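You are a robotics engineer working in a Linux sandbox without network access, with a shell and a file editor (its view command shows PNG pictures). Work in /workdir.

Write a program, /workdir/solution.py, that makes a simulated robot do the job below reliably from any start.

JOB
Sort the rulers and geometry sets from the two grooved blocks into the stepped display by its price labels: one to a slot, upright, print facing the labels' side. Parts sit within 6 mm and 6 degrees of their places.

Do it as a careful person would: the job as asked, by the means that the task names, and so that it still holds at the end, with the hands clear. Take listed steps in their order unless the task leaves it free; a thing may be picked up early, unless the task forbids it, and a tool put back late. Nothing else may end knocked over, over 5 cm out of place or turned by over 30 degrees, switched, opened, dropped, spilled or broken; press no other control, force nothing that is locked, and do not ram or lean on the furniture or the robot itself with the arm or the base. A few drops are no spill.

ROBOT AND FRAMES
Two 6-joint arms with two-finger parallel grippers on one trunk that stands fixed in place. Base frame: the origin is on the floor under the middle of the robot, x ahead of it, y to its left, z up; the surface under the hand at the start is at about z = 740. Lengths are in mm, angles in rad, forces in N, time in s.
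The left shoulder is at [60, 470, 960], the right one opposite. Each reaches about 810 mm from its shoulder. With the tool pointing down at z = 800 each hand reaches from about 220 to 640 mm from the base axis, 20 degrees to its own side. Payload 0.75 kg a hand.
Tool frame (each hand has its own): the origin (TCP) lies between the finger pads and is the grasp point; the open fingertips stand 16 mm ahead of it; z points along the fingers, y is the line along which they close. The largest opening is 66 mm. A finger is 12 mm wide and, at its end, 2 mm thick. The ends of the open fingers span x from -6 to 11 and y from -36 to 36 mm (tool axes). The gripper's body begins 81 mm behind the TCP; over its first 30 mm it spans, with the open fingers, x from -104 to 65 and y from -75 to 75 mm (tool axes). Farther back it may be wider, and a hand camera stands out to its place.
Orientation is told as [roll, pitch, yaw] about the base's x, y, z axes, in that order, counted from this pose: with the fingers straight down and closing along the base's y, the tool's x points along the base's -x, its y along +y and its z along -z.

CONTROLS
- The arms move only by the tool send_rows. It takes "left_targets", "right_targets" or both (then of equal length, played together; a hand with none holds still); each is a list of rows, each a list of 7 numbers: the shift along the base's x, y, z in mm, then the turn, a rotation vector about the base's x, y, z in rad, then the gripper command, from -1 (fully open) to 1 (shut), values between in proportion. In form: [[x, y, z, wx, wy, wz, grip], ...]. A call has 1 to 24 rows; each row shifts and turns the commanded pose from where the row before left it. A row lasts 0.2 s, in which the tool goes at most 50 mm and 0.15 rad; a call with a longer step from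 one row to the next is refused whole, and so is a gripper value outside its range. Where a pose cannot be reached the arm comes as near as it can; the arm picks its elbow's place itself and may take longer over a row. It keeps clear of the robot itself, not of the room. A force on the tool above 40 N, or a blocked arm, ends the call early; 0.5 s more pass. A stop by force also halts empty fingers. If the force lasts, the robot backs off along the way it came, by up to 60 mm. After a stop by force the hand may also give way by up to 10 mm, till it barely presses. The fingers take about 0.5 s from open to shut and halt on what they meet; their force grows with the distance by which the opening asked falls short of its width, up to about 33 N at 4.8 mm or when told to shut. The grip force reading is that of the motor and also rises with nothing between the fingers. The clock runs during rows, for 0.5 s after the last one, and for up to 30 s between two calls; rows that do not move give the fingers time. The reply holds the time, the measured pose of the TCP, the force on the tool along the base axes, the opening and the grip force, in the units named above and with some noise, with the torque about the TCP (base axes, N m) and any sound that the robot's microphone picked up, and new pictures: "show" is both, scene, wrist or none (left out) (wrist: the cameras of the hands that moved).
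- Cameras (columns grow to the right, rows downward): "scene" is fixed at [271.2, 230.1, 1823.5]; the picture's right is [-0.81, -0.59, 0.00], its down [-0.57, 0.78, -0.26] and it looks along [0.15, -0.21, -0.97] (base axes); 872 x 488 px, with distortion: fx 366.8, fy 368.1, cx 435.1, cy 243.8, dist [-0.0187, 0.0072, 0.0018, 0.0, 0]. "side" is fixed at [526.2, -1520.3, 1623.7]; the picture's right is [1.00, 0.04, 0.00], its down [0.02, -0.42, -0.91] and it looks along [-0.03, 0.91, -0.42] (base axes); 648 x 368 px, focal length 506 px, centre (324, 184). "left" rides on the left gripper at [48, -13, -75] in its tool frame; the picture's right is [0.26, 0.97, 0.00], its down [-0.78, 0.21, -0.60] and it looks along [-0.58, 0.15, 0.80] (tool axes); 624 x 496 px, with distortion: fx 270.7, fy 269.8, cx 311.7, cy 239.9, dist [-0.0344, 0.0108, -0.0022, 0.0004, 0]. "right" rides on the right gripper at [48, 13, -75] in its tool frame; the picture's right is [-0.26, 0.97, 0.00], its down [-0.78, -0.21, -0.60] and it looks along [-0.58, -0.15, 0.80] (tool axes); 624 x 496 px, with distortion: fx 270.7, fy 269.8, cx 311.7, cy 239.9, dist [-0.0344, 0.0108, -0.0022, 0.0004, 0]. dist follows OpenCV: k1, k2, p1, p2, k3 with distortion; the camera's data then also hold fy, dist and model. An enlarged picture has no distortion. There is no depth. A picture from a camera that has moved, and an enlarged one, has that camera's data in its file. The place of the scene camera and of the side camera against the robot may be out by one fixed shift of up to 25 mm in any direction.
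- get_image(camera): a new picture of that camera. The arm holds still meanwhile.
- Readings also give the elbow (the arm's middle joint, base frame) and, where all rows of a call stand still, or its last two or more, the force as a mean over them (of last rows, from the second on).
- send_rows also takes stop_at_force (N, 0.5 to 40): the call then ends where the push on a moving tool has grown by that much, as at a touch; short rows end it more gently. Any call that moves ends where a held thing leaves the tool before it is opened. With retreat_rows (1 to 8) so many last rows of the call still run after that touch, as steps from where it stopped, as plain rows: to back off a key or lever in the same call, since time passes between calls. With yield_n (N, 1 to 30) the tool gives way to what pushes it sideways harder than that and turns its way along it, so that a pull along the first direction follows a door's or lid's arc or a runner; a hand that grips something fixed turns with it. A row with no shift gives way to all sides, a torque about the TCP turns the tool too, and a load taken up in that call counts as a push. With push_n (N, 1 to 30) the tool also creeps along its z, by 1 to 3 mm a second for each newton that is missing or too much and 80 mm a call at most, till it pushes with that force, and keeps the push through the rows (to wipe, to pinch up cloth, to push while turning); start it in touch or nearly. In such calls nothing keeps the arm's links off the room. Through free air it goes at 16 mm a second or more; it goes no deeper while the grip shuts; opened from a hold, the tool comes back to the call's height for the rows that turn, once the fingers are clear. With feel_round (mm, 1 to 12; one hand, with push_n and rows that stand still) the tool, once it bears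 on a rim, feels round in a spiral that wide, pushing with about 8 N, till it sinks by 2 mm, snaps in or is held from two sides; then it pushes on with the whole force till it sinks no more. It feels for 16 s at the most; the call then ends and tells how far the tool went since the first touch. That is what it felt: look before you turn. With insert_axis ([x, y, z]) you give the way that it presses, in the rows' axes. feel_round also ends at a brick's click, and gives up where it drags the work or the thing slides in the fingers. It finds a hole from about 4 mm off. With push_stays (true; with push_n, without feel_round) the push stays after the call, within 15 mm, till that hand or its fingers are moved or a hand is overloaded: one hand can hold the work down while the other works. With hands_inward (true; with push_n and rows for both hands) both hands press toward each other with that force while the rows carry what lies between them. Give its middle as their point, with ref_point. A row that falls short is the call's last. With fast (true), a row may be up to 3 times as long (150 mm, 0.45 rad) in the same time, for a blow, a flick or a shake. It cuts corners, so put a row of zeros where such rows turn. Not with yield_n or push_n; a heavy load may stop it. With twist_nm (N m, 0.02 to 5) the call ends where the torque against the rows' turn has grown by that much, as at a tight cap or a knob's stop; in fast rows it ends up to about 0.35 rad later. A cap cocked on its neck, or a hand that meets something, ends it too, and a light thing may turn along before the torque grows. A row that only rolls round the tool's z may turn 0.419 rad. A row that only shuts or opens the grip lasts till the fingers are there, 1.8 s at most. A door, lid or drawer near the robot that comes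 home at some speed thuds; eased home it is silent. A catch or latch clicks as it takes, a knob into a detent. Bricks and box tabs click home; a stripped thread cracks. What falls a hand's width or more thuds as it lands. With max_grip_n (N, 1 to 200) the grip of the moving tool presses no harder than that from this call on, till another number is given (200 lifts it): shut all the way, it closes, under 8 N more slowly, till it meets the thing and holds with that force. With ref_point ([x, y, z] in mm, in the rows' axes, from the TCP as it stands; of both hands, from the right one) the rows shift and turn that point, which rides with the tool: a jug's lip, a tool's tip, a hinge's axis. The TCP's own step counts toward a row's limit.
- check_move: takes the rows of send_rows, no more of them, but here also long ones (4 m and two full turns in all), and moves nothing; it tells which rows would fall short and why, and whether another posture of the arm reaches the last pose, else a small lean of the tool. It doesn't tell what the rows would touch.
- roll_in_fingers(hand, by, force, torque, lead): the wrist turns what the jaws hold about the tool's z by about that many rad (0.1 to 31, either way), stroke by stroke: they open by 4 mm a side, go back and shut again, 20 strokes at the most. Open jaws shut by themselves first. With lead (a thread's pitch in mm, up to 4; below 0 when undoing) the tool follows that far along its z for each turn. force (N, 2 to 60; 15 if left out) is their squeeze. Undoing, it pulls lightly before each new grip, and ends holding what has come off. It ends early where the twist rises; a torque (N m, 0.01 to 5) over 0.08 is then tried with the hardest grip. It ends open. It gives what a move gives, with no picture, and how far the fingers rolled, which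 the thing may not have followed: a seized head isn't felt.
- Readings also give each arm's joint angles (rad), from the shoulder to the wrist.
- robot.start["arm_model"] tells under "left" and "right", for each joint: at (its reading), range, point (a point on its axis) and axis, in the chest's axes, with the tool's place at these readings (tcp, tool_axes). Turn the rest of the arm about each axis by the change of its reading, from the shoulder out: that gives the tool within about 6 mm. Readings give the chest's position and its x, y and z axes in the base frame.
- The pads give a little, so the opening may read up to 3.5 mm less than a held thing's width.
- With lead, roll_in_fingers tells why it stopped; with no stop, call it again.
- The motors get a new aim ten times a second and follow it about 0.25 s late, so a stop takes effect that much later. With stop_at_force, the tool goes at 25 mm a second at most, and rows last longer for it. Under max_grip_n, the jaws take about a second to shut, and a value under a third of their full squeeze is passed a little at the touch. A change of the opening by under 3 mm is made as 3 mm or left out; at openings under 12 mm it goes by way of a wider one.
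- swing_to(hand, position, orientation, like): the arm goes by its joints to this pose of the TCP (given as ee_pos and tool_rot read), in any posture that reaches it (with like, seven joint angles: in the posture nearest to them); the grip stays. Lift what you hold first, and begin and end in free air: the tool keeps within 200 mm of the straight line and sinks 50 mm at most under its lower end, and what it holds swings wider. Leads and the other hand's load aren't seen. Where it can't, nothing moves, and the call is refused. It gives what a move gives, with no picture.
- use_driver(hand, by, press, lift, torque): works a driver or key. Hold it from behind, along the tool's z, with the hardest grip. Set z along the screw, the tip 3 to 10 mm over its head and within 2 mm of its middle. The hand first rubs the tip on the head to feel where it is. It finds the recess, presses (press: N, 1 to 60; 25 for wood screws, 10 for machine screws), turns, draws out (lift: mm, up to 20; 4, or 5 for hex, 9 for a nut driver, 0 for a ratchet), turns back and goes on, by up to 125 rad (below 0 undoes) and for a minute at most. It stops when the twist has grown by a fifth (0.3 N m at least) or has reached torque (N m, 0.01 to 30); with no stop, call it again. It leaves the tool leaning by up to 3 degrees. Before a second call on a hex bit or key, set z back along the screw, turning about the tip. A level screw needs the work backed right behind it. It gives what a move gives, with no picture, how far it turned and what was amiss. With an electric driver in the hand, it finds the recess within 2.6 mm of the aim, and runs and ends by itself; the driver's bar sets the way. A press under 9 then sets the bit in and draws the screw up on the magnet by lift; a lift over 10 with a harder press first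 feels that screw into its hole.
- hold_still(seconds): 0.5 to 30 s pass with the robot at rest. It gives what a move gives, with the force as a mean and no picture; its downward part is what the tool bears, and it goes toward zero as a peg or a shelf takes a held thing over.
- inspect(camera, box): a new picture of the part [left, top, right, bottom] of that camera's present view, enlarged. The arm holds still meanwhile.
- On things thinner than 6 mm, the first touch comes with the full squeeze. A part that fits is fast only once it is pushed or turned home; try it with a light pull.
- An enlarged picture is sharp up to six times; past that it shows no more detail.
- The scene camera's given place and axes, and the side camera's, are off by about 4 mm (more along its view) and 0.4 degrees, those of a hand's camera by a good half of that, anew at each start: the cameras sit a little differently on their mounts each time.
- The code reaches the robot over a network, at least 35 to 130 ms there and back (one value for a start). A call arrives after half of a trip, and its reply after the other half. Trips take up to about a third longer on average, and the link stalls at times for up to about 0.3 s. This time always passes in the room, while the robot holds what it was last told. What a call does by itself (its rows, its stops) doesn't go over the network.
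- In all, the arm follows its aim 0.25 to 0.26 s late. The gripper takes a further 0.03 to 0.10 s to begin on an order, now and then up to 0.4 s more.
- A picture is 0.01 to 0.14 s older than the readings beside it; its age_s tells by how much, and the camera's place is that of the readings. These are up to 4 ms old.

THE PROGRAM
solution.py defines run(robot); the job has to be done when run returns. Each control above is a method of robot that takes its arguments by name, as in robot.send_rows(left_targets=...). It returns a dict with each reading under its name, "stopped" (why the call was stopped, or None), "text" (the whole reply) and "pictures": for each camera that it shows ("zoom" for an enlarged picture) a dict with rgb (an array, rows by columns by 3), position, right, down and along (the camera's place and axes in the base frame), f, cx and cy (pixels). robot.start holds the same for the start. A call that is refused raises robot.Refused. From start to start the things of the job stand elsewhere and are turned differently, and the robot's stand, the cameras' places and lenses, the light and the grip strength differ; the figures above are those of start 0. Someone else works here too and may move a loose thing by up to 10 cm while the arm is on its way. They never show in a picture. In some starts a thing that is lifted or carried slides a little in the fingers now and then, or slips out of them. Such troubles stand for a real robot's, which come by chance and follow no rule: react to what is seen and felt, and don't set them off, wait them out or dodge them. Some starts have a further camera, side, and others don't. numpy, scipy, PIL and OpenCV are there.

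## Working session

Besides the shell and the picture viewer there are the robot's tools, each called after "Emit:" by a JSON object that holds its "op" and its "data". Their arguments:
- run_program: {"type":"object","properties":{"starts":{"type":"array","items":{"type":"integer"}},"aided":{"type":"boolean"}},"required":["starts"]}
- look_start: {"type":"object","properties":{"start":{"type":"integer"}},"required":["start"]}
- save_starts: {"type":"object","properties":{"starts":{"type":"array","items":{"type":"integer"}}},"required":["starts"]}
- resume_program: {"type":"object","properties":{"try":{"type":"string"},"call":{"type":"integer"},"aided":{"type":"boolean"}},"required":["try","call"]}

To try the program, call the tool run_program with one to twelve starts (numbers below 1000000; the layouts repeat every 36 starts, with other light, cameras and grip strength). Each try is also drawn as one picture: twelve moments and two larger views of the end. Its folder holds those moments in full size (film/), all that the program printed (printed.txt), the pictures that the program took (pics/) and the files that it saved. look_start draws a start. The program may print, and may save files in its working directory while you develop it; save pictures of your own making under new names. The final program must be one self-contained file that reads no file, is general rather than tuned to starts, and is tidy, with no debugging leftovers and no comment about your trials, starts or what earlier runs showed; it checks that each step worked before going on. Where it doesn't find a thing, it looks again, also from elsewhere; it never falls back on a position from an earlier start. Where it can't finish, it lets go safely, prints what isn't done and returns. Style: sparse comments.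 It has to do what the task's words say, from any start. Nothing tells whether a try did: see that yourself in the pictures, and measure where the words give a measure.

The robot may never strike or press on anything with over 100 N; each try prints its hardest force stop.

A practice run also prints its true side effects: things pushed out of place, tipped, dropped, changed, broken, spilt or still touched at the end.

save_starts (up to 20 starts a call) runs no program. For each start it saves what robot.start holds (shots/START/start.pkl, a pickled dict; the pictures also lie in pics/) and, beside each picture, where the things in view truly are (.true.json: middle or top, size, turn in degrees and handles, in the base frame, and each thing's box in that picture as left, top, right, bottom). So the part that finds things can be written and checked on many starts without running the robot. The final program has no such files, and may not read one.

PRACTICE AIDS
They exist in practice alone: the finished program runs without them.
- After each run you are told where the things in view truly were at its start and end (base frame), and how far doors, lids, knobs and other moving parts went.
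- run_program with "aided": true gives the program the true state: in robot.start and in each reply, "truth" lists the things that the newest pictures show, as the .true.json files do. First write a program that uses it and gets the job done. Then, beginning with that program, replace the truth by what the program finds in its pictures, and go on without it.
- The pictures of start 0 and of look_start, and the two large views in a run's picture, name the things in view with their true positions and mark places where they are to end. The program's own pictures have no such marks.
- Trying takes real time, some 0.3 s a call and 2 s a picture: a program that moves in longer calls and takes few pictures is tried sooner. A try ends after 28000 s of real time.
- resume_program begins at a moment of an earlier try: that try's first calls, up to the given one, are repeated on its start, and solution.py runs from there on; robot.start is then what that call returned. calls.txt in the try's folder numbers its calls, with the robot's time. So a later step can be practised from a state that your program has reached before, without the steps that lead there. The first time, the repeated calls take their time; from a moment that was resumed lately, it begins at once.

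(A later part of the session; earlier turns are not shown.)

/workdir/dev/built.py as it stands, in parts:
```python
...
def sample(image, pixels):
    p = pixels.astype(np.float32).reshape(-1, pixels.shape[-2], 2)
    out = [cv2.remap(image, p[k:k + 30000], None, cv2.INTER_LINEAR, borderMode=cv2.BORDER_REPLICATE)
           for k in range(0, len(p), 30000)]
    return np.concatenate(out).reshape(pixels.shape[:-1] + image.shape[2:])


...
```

View /workdir/runs/025_start29/pics/000_scene.png

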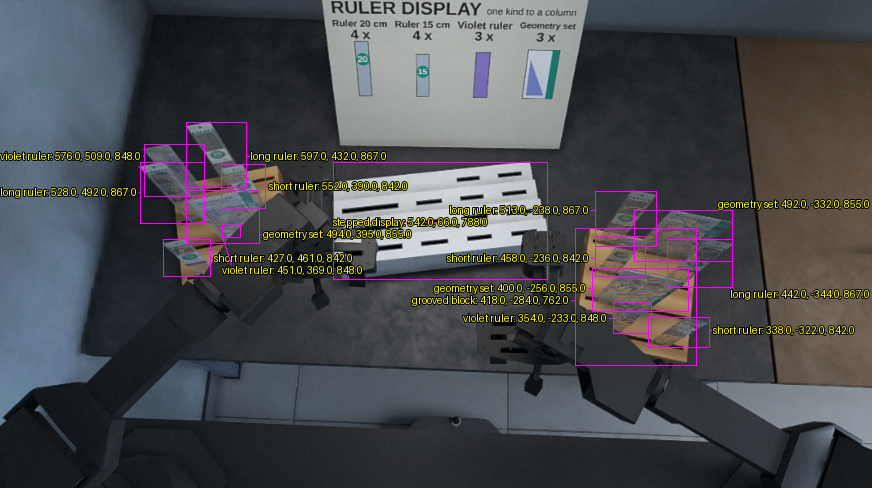

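View /workdir/runs/026_start32/pics/000_left.png

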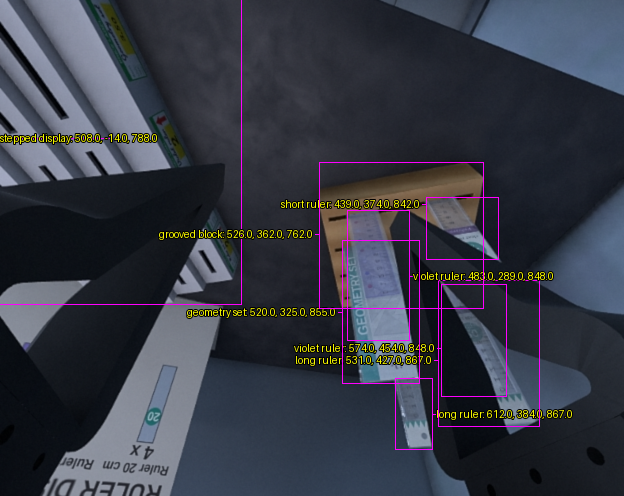

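Emit:
{"op": "run_program", "data": {"starts": [267769,437294,443164,149369,228174,831787,51993,100849,161800,292265], "aided": false}}

```text
start 267769: the program ran to its end; ended at 1895 s after 1182 calls; force stops 0; side effects: none; picture: runs/027_start267769/film.png
truly, at the start (base frame, mm): stepped display middle [564.0, 52.0, 788.0], turned 91.0 degrees; long ruler middle [649.0, -250.0, 867.0], turned -99.0 degrees; short ruler middle [595.0, -248.0, 842.0], turned -99.0 degrees; long ruler middle [579.0, -357.0, 867.0], turned -99.0 degrees; short ruler middle [475.0, -335.0, 842.0], turned 81.0 degrees; violet ruler middle [490.0, -246.0, 848.0], turned -99.0 degrees; geometry set middle [629.0, -344.0, 855.0], turned -99.0 degrees; long ruler middle [666.0, 444.0, 867.0], turned -63.0 degrees; short ruler middle [631.0, 393.0, 842.0], turned -63.0 degrees; violet ruler middle [628.0, 515.0, 848.0], turned -63.0 degrees; geometry set middle [536.0, -269.0, 855.0], turned 81.0 degrees; long ruler middle [586.0, 488.0, 867.0], turned 117.0 degrees; short ruler middle [493.0, 435.0, 842.0], turned -63.0 degrees; violet ruler middle [536.0, 351.0, 848.0], turned 117.0 degrees; geometry set middle [573.0, 386.0, 855.0], turned -63.0 degrees; grooved block middle [554.0, -297.0, 762.0], turned -99.0 degrees
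truly, at the end (base frame, mm): stepped display middle [523.0, 52.0, 788.0], turned 80.0 degrees; long ruler middle [476.0, -81.0, 896.0], turned 80.0 degrees; short ruler middle [531.0, -15.0, 856.0], turned 80.0 degrees; long ruler middle [435.0, -75.0, 911.0], turned 80.0 degrees; short ruler middle [573.0, -21.0, 841.0], turned 80.0 degrees; violet ruler middle [546.0, 61.0, 862.0], turned 80.0 degrees; geometry set middle [481.0, 178.0, 899.0], turned 80.0 degrees; long ruler middle [518.0, -88.0, 881.0], turned 80.0 degrees; short ruler middle [490.0, -6.0, 871.0], turned 80.0 degrees; violet ruler middle [506.0, 68.0, 877.0], turned 80.0 degrees; geometry set middle [564.0, 163.0, 869.0], turned 80.0 degrees; long ruler middle [559.0, -96.0, 866.0], turned 80.0 degrees; short ruler middle [448.0, 1.0, 886.0], turned 80.0 degrees; violet ruler middle [463.0, 75.0, 892.0], turned 80.0 degrees; geometry set middle [523.0, 170.0, 884.0], turned 80.0 degrees
14 of 14 slots are filled.

start 437294: the program ran to its end; ended at 1812 s after 1180 calls; force stops 8, the hardest at 40 N; side effects: none; picture: runs/027_start437294/film.png
truly, at the start (base frame, mm): stepped display middle [557.0, 18.0, 788.0], turned 68.0 degrees; long ruler middle [593.0, -266.0, 867.0], turned -92.0 degrees; short ruler middle [539.0, -270.0, 842.0], turned -92.0 degrees; long ruler middle [536.0, -380.0, 867.0], turned -92.0 degrees; short ruler middle [431.0, -371.0, 842.0], turned 88.0 degrees; violet ruler middle [435.0, -281.0, 848.0], turned -92.0 degrees; geometry set middle [585.0, -361.0, 855.0], turned -92.0 degrees; long ruler middle [633.0, 317.0, 867.0], turned -119.0 degrees; short ruler middle [571.0, 317.0, 842.0], turned -119.0 degrees; violet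 ruler middle [669.0, 389.0, 848.0], turned -119.0 degrees; geometry set middle [483.0, -298.0, 855.0], turned 88.0 degrees; long ruler middle [623.0, 408.0, 867.0], turned 61.0 degrees; short ruler middle [527.0, 454.0, 842.0], turned -119.0 degrees; violet ruler middle [482.0, 371.0, 848.0], turned 61.0 degrees; geometry set middle [532.0, 360.0, 855.0], turned -119.0 degrees; grooved block middle [504.0, -324.0, 762.0], turned -92.0 degrees
truly, at the end (base frame, mm): stepped display middle [557.0, 18.0, 788.0], turned 68.0 degrees; long ruler middle [523.0, -119.0, 881.0], turned 68.0 degrees; short ruler middle [512.0, -34.0, 871.0], turned 68.0 degrees; long ruler middle [561.0, -136.0, 866.0], turned 68.0 degrees; short ruler middle [551.0, -49.0, 856.0], turned 68.0 degrees; violet ruler middle [542.0, 38.0, 877.0], turned 68.0 degrees; geometry set middle [545.0, 147.0, 899.0], turned 68.0 degrees; long ruler middle [485.0, -103.0, 896.0], turned 68.0 degrees; short ruler middle [473.0, -17.0, 886.0], turned 68.0 degrees; violet ruler middle [502.0, 52.0, 892.0], turned 68.0 degrees; geometry set middle [582.0, 134.0, 884.0], turned 68.0 degrees; long ruler middle [445.0, -87.0, 911.0], turned 68.0 degrees; short ruler middle [592.0, -67.0, 841.0], turned 68.0 degrees; violet ruler middle [581.0, 21.0, 862.0], turned 68.0 degrees; geometry set middle [621.0, 117.0, 869.0], turned 68.0 degrees
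14 of 14 slots are filled.

start 443164: the program ran to its end; ended at 1353 s after 897 calls; force stops 0; side effects: none; picture: runs/027_start443164/film.png
truly, at the start (base frame, mm): stepped display middle [455.0, -30.0, 788.0], turned 166.0 degrees; long ruler middle [644.0, -240.0, 867.0], turned -100.0 degrees; short ruler middle [590.0, -237.0, 842.0], turned -100.0 degrees; long ruler middle [573.0, -346.0, 867.0], turned -100.0 degrees; short ruler middle [469.0, -323.0, 842.0], turned 80.0 degrees; violet ruler middle [485.0, -234.0, 848.0], turned -100.0 degrees; geometry set middle [623.0, -333.0, 855.0], turned -100.0 degrees; long ruler middle [565.0, 291.0, 867.0], turned -68.0 degrees; short ruler middle [526.0, 243.0, 842.0], turned -68.0 degrees; violet ruler middle [534.0, 365.0, 848.0], turned -68.0 degrees; geometry set middle [531.0, -257.0, 855.0], turned 80.0 degrees; long ruler middle [489.0, 341.0, 867.0], turned 112.0 degrees; short ruler middle [393.0, 297.0, 842.0], turned -68.0 degrees; violet ruler middle [429.0, 209.0, 848.0], turned 112.0 degrees; geometry set middle [468.0, 241.0, 855.0], turned -68.0 degrees; grooved block middle [478.0, 278.0, 762.0], turned -68.0 degrees
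truly, at the end (base frame, mm): stepped display middle [455.0, -30.0, 788.0], turned 166.0 degrees; long ruler middle [574.0, -126.0, 911.0], turned 166.0 degrees; short ruler middle [500.0, -107.0, 886.0], turned 166.0 degrees; long ruler middle [596.0, -44.0, 881.0], turned 166.0 degrees; short ruler middle [532.0, 13.0, 841.0], turned 166.0 degrees; violet ruler middle [427.0, -87.0, 892.0], turned 166.0 degrees; geometry set middle [338.0, -21.0, 884.0], turned 166.0 degrees; long ruler middle [584.0, -85.0, 896.0], turned 166.0 degrees; short ruler middle [512.0, -67.0, 871.0], turned 166.0 degrees; violet ruler middle [448.0, -6.0, 862.0], turned 166.0 degrees; geometry set middle [325.0, -64.0, 899.0], turned 166.0 degrees; long ruler middle [606.0, -3.0, 866.0], turned 165.0 degrees; short ruler middle [522.0, -25.0, 856.0], turned 166.0 degrees; violet ruler middle [439.0, -49.0, 877.0], turned 166.0 degrees; geometry set middle [348.0, 22.0, 869.0], turned 166.0 degrees
14 of 14 slots are filled.

start 149369: the simulator could not run this start; take another

start 228174: the program ran to its end; ended at 1563 s after 963 calls; force stops 0; side effects: none; picture: runs/027_start228174/film.png
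truly, at the start (base frame, mm): stepped display middle [502.0, 71.0, 788.0], turned 24.0 degrees; long ruler middle [597.0, -156.0, 867.0], turned -69.0 degrees; short ruler middle [550.0, -182.0, 842.0], turned -69.0 degrees; long ruler middle [591.0, -284.0, 867.0], turned -69.0 degrees; short ruler middle [491.0, -318.0, 842.0], turned 111.0 degrees; violet ruler middle [459.0, -234.0, 848.0], turned -69.0 degrees; geometry set middle [628.0, -247.0, 855.0], turned -69.0 degrees; long ruler middle [669.0, 430.0, 867.0], turned -55.0 degrees; short ruler middle [642.0, 375.0, 842.0], turned -55.0 degrees; violet ruler middle [622.0, 495.0, 848.0], turned -55.0 degrees; geometry set middle [510.0, -230.0, 855.0], turned 111.0 degrees; long ruler middle [583.0, 462.0, 867.0], turned 125.0 degrees; short ruler middle [499.0, 397.0, 842.0], turned -55.0 degrees; violet ruler middle [554.0, 320.0, 848.0], turned 125.0 degrees; geometry set middle [586.0, 360.0, 855.0], turned -55.0 degrees; grooved block middle [540.0, -245.0, 762.0], turned -69.0 degrees
truly, at the end (base frame, mm): stepped display middle [502.0, 71.0, 788.0], turned 24.0 degrees; long ruler middle [366.0, 30.0, 896.0], turned 24.0 degrees; short ruler middle [435.0, 64.0, 871.0], turned 24.0 degrees; long ruler middle [382.0, -5.0, 881.0], turned 24.0 degrees; short ruler middle [469.0, -13.0, 841.0], turned 24.0 degrees; violet ruler middle [522.0, 58.0, 862.0], turned 24.0 degrees; geometry set middle [600.0, 138.0, 884.0], turned 24.0 degrees; long ruler middle [349.0, 72.0, 911.0], turned 24.0 degrees; short ruler middle [418.0, 103.0, 886.0], turned 24.0 degrees; violet ruler middle [489.0, 132.0, 892.0], turned 24.0 degrees; geometry set middle [617.0, 99.0, 869.0], turned 24.0 degrees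; long ruler middle [400.0, -44.0, 866.0], turned 24.0 degrees; short ruler middle [451.0, 25.0, 856.0], turned 24.0 degrees; violet ruler middle [504.0, 94.0, 877.0], turned 24.0 degrees; geometry set middle [583.0, 176.0, 899.0], turned 24.0 degrees
14 of 14 slots are filled.

start 831787: the program ran to its end; ended at 1398 s after 895 calls; force stops 0; side effects: none; picture: runs/027_start831787/film.png
truly, at the start (base frame, mm): stepped display middle [440.0, 56.0, 788.0], turned -98.0 degrees; long ruler middle [605.0, -201.0, 867.0], turned -85.0 degrees; short ruler middle [552.0, -213.0, 842.0], turned -85.0 degrees; long ruler middle [563.0, -322.0, 867.0], turned -85.0 degrees; short ruler middle [457.0, -326.0, 842.0], turned 95.0 degrees; violet ruler middle [450.0, -237.0, 848.0], turned -85.0 degrees; geometry set middle [609.0, -297.0, 855.0], turned -85.0 degrees; long ruler middle [487.0, 352.0, 867.0], turned -95.0 degrees; short ruler middle [430.0, 327.0, 842.0], turned -95.0 degrees; violet ruler middle [492.0, 432.0, 848.0], turned -95.0 degrees; geometry set middle [500.0, -247.0, 855.0], turned 95.0 degrees; long ruler middle [441.0, 431.0, 867.0], turned 85.0 degrees; short ruler middle [335.0, 435.0, 842.0], turned -95.0 degrees; violet ruler middle [328.0, 340.0, 848.0], turned 85.0 degrees; geometry set middle [378.0, 351.0, 855.0], turned -95.0 degrees; header board middle [490.0, -857.0, 871.0], turned -82.0 degrees
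truly, at the end (base frame, mm): stepped display middle [440.0, 56.0, 788.0], turned -98.0 degrees; long ruler middle [395.0, 204.0, 866.0], turned -98.0 degrees; short ruler middle [386.0, 128.0, 841.0], turned -98.0 degrees; long ruler middle [438.0, 198.0, 881.0], turned -98.0 degrees; short ruler middle [426.0, 123.0, 856.0], turned -98.0 degrees; violet ruler middle [501.0, 35.0, 892.0], turned -98.0 degrees; geometry set middle [487.0, -68.0, 899.0], turned -98.0 degrees; long ruler middle [520.0, 187.0, 911.0], turned -98.0 degrees; short ruler middle [468.0, 117.0, 871.0], turned -98.0 degrees; violet ruler middle [416.0, 48.0, 862.0], turned -98.0 degrees; geometry set middle [403.0, -57.0, 869.0], turned -98.0 degrees; long ruler middle [480.0, 191.0, 896.0], turned -98.0 degrees; short ruler middle [511.0, 111.0, 886.0], turned -98.0 degrees; violet ruler middle [458.0, 42.0, 877.0], turned -98.0 degrees; geometry set middle [446.0, -61.0, 884.0], turned -97.0 degrees
14 of 14 slots are filled.

start 51993: the program ran to its end; ended at 1707 s after 1118 calls; force stops 0; side effects: none; picture: runs/027_start51993/film.png
truly, at the start (base frame, mm): stepped display middle [551.0, 65.0, 788.0], turned -90.0 degrees; long ruler middle [610.0, -213.0, 867.0], turned -89.0 degrees; short ruler middle [556.0, -221.0, 842.0], turned -89.0 degrees; long ruler middle [560.0, -331.0, 867.0], turned -89.0 degrees; short ruler middle [454.0, -329.0, 842.0], turned 91.0 degrees; violet ruler middle [453.0, -239.0, 848.0], turned -89.0 degrees; geometry set middle [607.0, -309.0, 855.0], turned -89.0 degrees; long ruler middle [482.0, 366.0, 867.0], turned -102.0 degrees; short ruler middle [423.0, 348.0, 842.0], turned -102.0 degrees; violet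 ruler middle [497.0, 444.0, 848.0], turned -102.0 degrees; geometry set middle [502.0, -253.0, 855.0], turned 91.0 degrees; long ruler middle [447.0, 450.0, 867.0], turned 78.0 degrees; short ruler middle [342.0, 468.0, 842.0], turned -102.0 degrees; violet ruler middle [323.0, 375.0, 848.0], turned 78.0 degrees; geometry set middle [374.0, 379.0, 855.0], turned -102.0 degrees; grooved block middle [525.0, -277.0, 762.0], turned -89.0 degrees
truly, at the end (base frame, mm): stepped display middle [551.0, 65.0, 788.0], turned -90.0 degrees; long ruler middle [530.0, 204.0, 881.0], turned -90.0 degrees; short ruler middle [485.0, 129.0, 841.0], turned -90.0 degrees; long ruler middle [613.0, 204.0, 911.0], turned -90.0 degrees; short ruler middle [616.0, 129.0, 886.0], turned -90.0 degrees; violet ruler middle [530.0, 53.0, 862.0], turned -90.0 degrees; geometry set middle [615.0, -51.0, 899.0], turned -90.0 degrees; long ruler middle [487.0, 205.0, 866.0], turned -89.0 degrees; short ruler middle [528.0, 129.0, 856.0], turned -90.0 degrees; violet ruler middle [614.0, 52.0, 892.0], turned -90.0 degrees; geometry set middle [531.0, -52.0, 869.0], turned -90.0 degrees; long ruler middle [569.0, 204.0, 896.0], turned -90.0 degrees; short ruler middle [572.0, 128.0, 871.0], turned -89.0 degrees; violet ruler middle [572.0, 53.0, 877.0], turned -90.0 degrees; geometry set middle [573.0, -51.0, 884.0], turned -90.0 degrees
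14 of 14 slots are filled.

start 100849: the program ran to its end; ended at 1348 s after 860 calls; force stops 0; side effects: none; picture: runs/027_start100849/film.png
truly, at the start (base frame, mm): stepped display middle [457.0, 52.0, 788.0], turned 8.0 degrees; long ruler middle [553.0, -227.0, 867.0], turned -116.0 degrees; short ruler middle [501.0, -209.0, 842.0], turned -116.0 degrees; long ruler middle [454.0, -309.0, 867.0], turned -116.0 degrees; short ruler middle [361.0, -257.0, 842.0], turned 64.0 degrees; violet ruler middle [402.0, -177.0, 848.0], turned -116.0 degrees; geometry set middle [506.0, -311.0, 855.0], turned -116.0 degrees; long ruler middle [499.0, 422.0, 867.0], turned -118.0 degrees; short ruler middle [438.0, 421.0, 842.0], turned -118.0 degrees; violet ruler middle [535.0, 494.0, 848.0], turned -118.0 degrees; geometry set middle [439.0, -212.0, 855.0], turned 64.0 degrees; long ruler middle [488.0, 513.0, 867.0], turned 62.0 degrees; short ruler middle [392.0, 557.0, 842.0], turned -118.0 degrees; violet ruler middle [348.0, 473.0, 848.0], turned 62.0 degrees; geometry set middle [399.0, 463.0, 855.0], turned -118.0 degrees; grooved block middle [448.0, -244.0, 762.0], turned -116.0 degrees
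truly, at the end (base frame, mm): stepped display middle [457.0, 52.0, 788.0], turned 8.0 degrees; long ruler middle [327.0, -32.0, 866.0], turned 8.0 degrees; short ruler middle [403.0, -22.0, 841.0], turned 8.0 degrees; long ruler middle [321.0, 8.0, 881.0], turned 8.0 degrees; short ruler middle [398.0, 20.0, 856.0], turned 8.0 degrees; violet ruler middle [472.0, 33.0, 862.0], turned 8.0 degrees; geometry set middle [568.0, 90.0, 884.0], turned 8.0 degrees; long ruler middle [309.0, 94.0, 911.0], turned 9.0 degrees; short ruler middle [384.0, 105.0, 886.0], turned 8.0 degrees; violet ruler middle [459.0, 115.0, 892.0], turned 8.0 degrees; geometry set middle [575.0, 48.0, 869.0], turned 8.0 degrees; long ruler middle [315.0, 52.0, 896.0], turned 9.0 degrees; short ruler middle [391.0, 63.0, 871.0], turned 8.0 degrees; violet ruler middle [465.0, 75.0, 877.0], turned 8.0 degrees; geometry set middle [563.0, 132.0, 899.0], turned 8.0 degrees
14 of 14 slots are filled.

start 161800: the program ran to its end; ended at 1714 s after 1123 calls; force stops 0; side effects: none; picture: runs/027_start161800/film.png
truly, at the start (base frame, mm): stepped display middle [493.0, 3.0, 788.0], turned -162.0 degrees; long ruler middle [689.0, -276.0, 867.0], turned -118.0 degrees; short ruler middle [638.0, -258.0, 842.0], turned -118.0 degrees; long ruler middle [589.0, -356.0, 867.0], turned -118.0 degrees; short ruler middle [497.0, -302.0, 842.0], turned 62.0 degrees; violet ruler middle [539.0, -223.0, 848.0], turned -118.0 degrees; geometry set middle [640.0, -359.0, 855.0], turned -118.0 degrees; long ruler middle [589.0, 473.0, 867.0], turned -47.0 degrees; short ruler middle [570.0, 414.0, 842.0], turned -47.0 degrees; violet ruler middle [533.0, 530.0, 848.0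], turned -47.0 degrees; geometry set middle [576.0, -259.0, 855.0], turned 62.0 degrees; long ruler middle [499.0, 492.0, 867.0], turned 133.0 degrees; short ruler middle [426.0, 415.0, 842.0], turned -47.0 degrees; violet ruler middle [491.0, 346.0, 848.0], turned 133.0 degrees; geometry set middle [516.0, 391.0, 855.0], turned -47.0 degrees; grooved block middle [512.0, 428.0, 762.0], turned -47.0 degrees
truly, at the end (base frame, mm): stepped display middle [493.0, 3.0, 788.0], turned -162.0 degrees; long ruler middle [607.0, 106.0, 866.0], turned -162.0 degrees; short ruler middle [573.0, -37.0, 886.0], turned -162.0 degrees; long ruler middle [645.0, -14.0, 911.0], turned -162.0 degrees; short ruler middle [535.0, 85.0, 841.0], turned -162.0 degrees; violet ruler middle [501.0, -61.0, 892.0], turned -162.0 degrees; geometry set middle [390.0, -52.0, 884.0], turned -162.0 degrees; long ruler middle [634.0, 23.0, 896.0], turned -162.0 degrees; short ruler middle [561.0, 3.0, 871.0], turned -162.0 degrees; violet ruler middle [488.0, -19.0, 877.0], turned -162.0 degrees; geometry set middle [376.0, -12.0, 869.0], turned -162.0 degrees; long ruler middle [619.0, 67.0, 881.0], turned -162.0 degrees; short ruler middle [547.0, 43.0, 856.0], turned -162.0 degrees; violet ruler middle [476.0, 19.0, 862.0], turned -162.0 degrees; geometry set middle [402.0, -95.0, 899.0], turned -162.0 degrees
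14 of 14 slots are filled.

start 292265: the program ran to its end; ended at 1397 s after 879 calls; force stops 0; side effects: none; picture: runs/027_start292265/film.png
truly, at the start (base frame, mm): stepped display middle [460.0, 33.0, 788.0], turned 173.0 degrees; long ruler middle [492.0, -206.0, 867.0], turned -91.0 degrees; short ruler middle [438.0, -212.0, 842.0], turned -91.0 degrees; long ruler middle [438.0, -322.0, 867.0], turned -91.0 degrees; short ruler middle [332.0, -314.0, 842.0], turned 89.0 degrees; violet ruler middle [334.0, -224.0, 848.0], turned -91.0 degrees; geometry set middle [486.0, -302.0, 855.0], turned -91.0 degrees; long ruler middle [528.0, 254.0, 867.0], turned -93.0 degrees; short ruler middle [472.0, 227.0, 842.0], turned -93.0 degrees; violet ruler middle [531.0, 334.0, 848.0], turned -93.0 degrees; geometry set middle [383.0, -241.0, 855.0], turned 89.0 degrees; long ruler middle [480.0, 332.0, 867.0], turned 87.0 degrees; short ruler middle [374.0, 333.0, 842.0], turned -93.0 degrees; violet ruler middle [369.0, 238.0, 848.0], turned 87.0 degrees; geometry set middle [419.0, 250.0, 855.0], turned -93.0 degrees; grooved block middle [443.0, 279.0, 762.0], turned -93.0 degrees
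truly, at the end (base frame, mm): stepped display middle [460.0, 33.0, 788.0], turned 173.0 degrees; long ruler middle [590.0, -48.0, 911.0], turned 173.0 degrees; short ruler middle [515.0, -38.0, 886.0], turned 173.0 degrees; long ruler middle [596.0, -6.0, 896.0], turned 173.0 degrees; short ruler middle [520.0, 6.0, 871.0], turned 173.0 degrees; violet ruler middle [439.0, -29.0, 892.0], turned 173.0 degrees; geometry set middle [343.0, 26.0, 884.0], turned 173.0 degrees; long ruler middle [601.0, 36.0, 881.0], turned 172.0 degrees; short ruler middle [531.0, 87.0, 841.0], turned 173.0 degrees; violet ruler middle [450.0, 53.0, 862.0], turned 173.0 degrees; geometry set middle [336.0, -17.0, 899.0], turned 173.0 degrees; long ruler middle [606.0, 80.0, 866.0], turned 173.0 degrees; short ruler middle [525.0, 46.0, 856.0], turned 173.0 degrees; violet ruler middle [445.0, 14.0, 877.0], turned 173.0 degrees; geometry set middle [347.0, 68.0, 869.0], turned 173.0 degrees
14 of 14 slots are filled.
```

```bash
cd /workdir && cmp solution.py dev/final_024.py && echo same && wc -l solution.py && cat dev/chk.py && ls -t | head -20 && ls -dt */* 2>/dev/null | head -30
```

```text
same
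2458 solution.py
import numpy as np
# display x y yaw, then items in the order l s l s v g l s v g l s v g: x y z yaw
END={
26:"472 26 -87|527 169 911 -87;448 89 856 -87;402 162 866 -87;406 87 841 -87;494 14 877 -87;541 -86 899 -87;485 166 896 -87;532 94 886 -86;454 13 862 -87;457 -92 869 -87;441 165 881 -87;490 91 871 -87;536 17 892 -87;500 -89 884 -87",
27:"436 62 -150|567 113 896 -150;523 40 886 -150;588 78 911 -150;479 114 856 -150;456 1 892 -150;346 -15 884 -150;546 150 881 -150;501 76 871 -150;437 35 877 -150;366 -51 899 -150;525 187 866 -150;458 148 841 -150;415 73 862 -150;324 22 869 -150",
28:"516 -17 -124|544 134 866 -124;499 73 841 -124;612 86 896 -124;535 48 856 -124;493 -17 862 -124;434 -100 869 -124;647 64 911 -124;570 24 871 -125;561 -62 892 -124;502 -149 899 -124;578 111 881 -124;605 1 886 -124;527 -39 877 -124;468 -125 884 -124",
29:"509 76 82|424 -55 911 82;436 21 886 82;549 -70 866 82;562 4 841 82;532 85 862 82;504 193 884 82;511 -66 881 82;478 16 871 82;449 97 892 82;462 199 899 82;469 -60 896 82;521 9 856 82;490 91 877 82;546 187 869 82",
30:"467 18 -18|327 42 881 -18;399 19 856 -18;314 1 866 -18;385 -24 841 -18;484 35 877 -18;584 2 884 -18;340 82 896 -18;413 60 871 -18;471 -5 862 -18;571 -35 869 -18;353 122 911 -18;425 98 886 -18;497 75 892 -18;597 42 899 -18",
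31:"491 71 -103|545 203 896 -103;524 130 871 -103;584 193 911 -103;565 121 886 -103;549 45 892 -103;526 -56 899 -103;459 223 866 -103;443 149 841 -103;509 55 877 -103;445 -37 869 -103;500 212 881 -103;484 139 856 -103;466 65 862 -103;485 -46 884 -103",
32:"508 -14 -153|604 105 866 -153;537 69 841 -153;624 68 881 -153;556 34 856 -153;488 -1 862 -153;415 -86 884 -153;663 -7 911 -153;575 -5 871 -153;527 -76 892 -153;433 -123 899 -153;643 31 896 -153;595 -41 886 -153;507 -38 877 -153;396 -48 869 -153",
33:"519 32 -73|538 183 911 -73;438 74 841 -73;501 172 896 -73;480 87 856 -73;501 14 862 -73;534 -86 869 -73;417 147 866 -73;560 112 886 -73;542 27 877 -73;573 -72 884 -73;459 160 881 -73;520 99 871 -72;585 40 892 -73;614 -61 899 -73",
34:"514 27 152|628 -56 896 152;541 -58 886 152;648 -19 881 152;599 54 841 153;495 17 877 152;401 64 884 152;609 -91 911 152;562 -19 871 152;513 52 862 152;382 26 899 152;668 18 866 152;581 17 856 152;474 -22 892 152;421 103 869 152",
35:"526 103 -96|563 240 896 -96;470 174 841 -96;607 234 911 -96;512 170 856 -96;547 89 877 -96;533 -14 884 -96;521 246 881 -96;595 159 886 -96;587 85 892 -96;575 -19 899 -97;477 249 866 -96;554 164 871 -96;503 93 862 -96;492 -9 869 -96"}
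U=dict(l=-140,s=-64,v=12,g=116); H=dict(l=236,s=186,v=198,g=212); V=np.array([-63,-21,21,63]); Z=np.array([52,67,82,97])
for n,t in END.items():
    d,items=t.split('|'); x,y,a=map(float,d.split()); c,s=np.cos(np.radians(a)),np.sin(np.radians(a)); off=[];turn=[];slots=set()
    for k,i in zip('lslsvglsvglsvg',items.split(';')):
        X,Y,z,w=map(float,i.split()); u,v=c*(X-x)+s*(Y-y),-s*(X-x)+c*(Y-y); r=np.abs(V-v).argmin()
        off.append(np.linalg.norm([u-U[k],v-V[r],z-(740+Z[r]-44+H[k]/2)])); turn.append(abs((w-a+180)%360-180)); slots.add((k,r))
    print(n,'distinct slots',len(slots),'worst offset %.1f mm'%max(off),'worst turn',max(turn))
runs
dev
solution.py
v
lay.py
shots
pics
start0
runs/027_start267769
runs/027_start437294
runs/027_start51993
runs/027_start161800
runs/027_start228174
runs/027_start831787
runs/027_start443164
runs/027_start292265
runs/027_start100849
dev/final_024.py
runs/026_start32
runs/025_start29
v/a.png
dev/t58.py
dev/chk.py
runs/024_start28
runs/024_start34
runs/024_start33
runs/024_start32
runs/024_start35
runs/024_start29
runs/024_start30
runs/024_start26
runs/024_start27
runs/024_start31
dev/built.py
runs/023_start34581
runs/023_start625622
runs/023_start769503
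runs/023_start873144
```

```bash
cd /workdir && ls runs/027_start267769 runs/027_start267769/film | head -50; for d in runs/027_*; do echo "== $d"; cat $d/printed.txt | tail -8; done; grep -rl "truly\|true" runs/027_start267769 --include=*.txt --include=*.json | head
```

```text
runs/027_start267769:
calls.txt
film
film.png
pics
printed.txt
solution.py

runs/027_start267769/film:
00_0s.png
01_44s.png
02_106s.png
03_186s.png
04_288s.png
05_450s.png
06_627s.png
07_816s.png
08_1006s.png
09_1252s.png
10_1543s.png
11_1895s.png
== runs/027_start100849
14 of 14 slots are filled.
== runs/027_start161800
14 of 14 slots are filled.
== runs/027_start228174
14 of 14 slots are filled.
== runs/027_start267769
14 of 14 slots are filled.
== runs/027_start292265
14 of 14 slots are filled.
== runs/027_start437294
14 of 14 slots are filled.
== runs/027_start443164
14 of 14 slots are filled.
== runs/027_start51993
14 of 14 slots are filled.
== runs/027_start831787
14 of 14 slots are filled.
```

```bash
cd /workdir && python3 -c "
import os,re,random
tried={int(re.search(r'start(\d+)',d).group(1)) for d in os.listdir('runs') if 'start' in d}
final={int(re.search(r'start(\d+)',d).group(1))%36 for d in os.listdir('runs') if d[:3] in('024','027')}
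left=[l for l in range(36) if l not in final]
r=random.SystemRandom()
pick=r.sample(left,11)
s=[l+36*r.randrange(100,27000) for l in pick]
print(left,pick,s,[x in tried for x in s])"
```

```text
[0, 3, 5, 8, 10, 11, 12, 14, 15, 18, 19, 20, 21, 22, 23, 24, 25] [8, 10, 14, 5, 20, 18, 23, 19, 25, 0, 22] [417968, 324766, 49478, 553505, 204140, 819594, 447035, 517663, 270817, 640584, 297094] [False, False, False, False, False, False, False, False, False, False, False]
```

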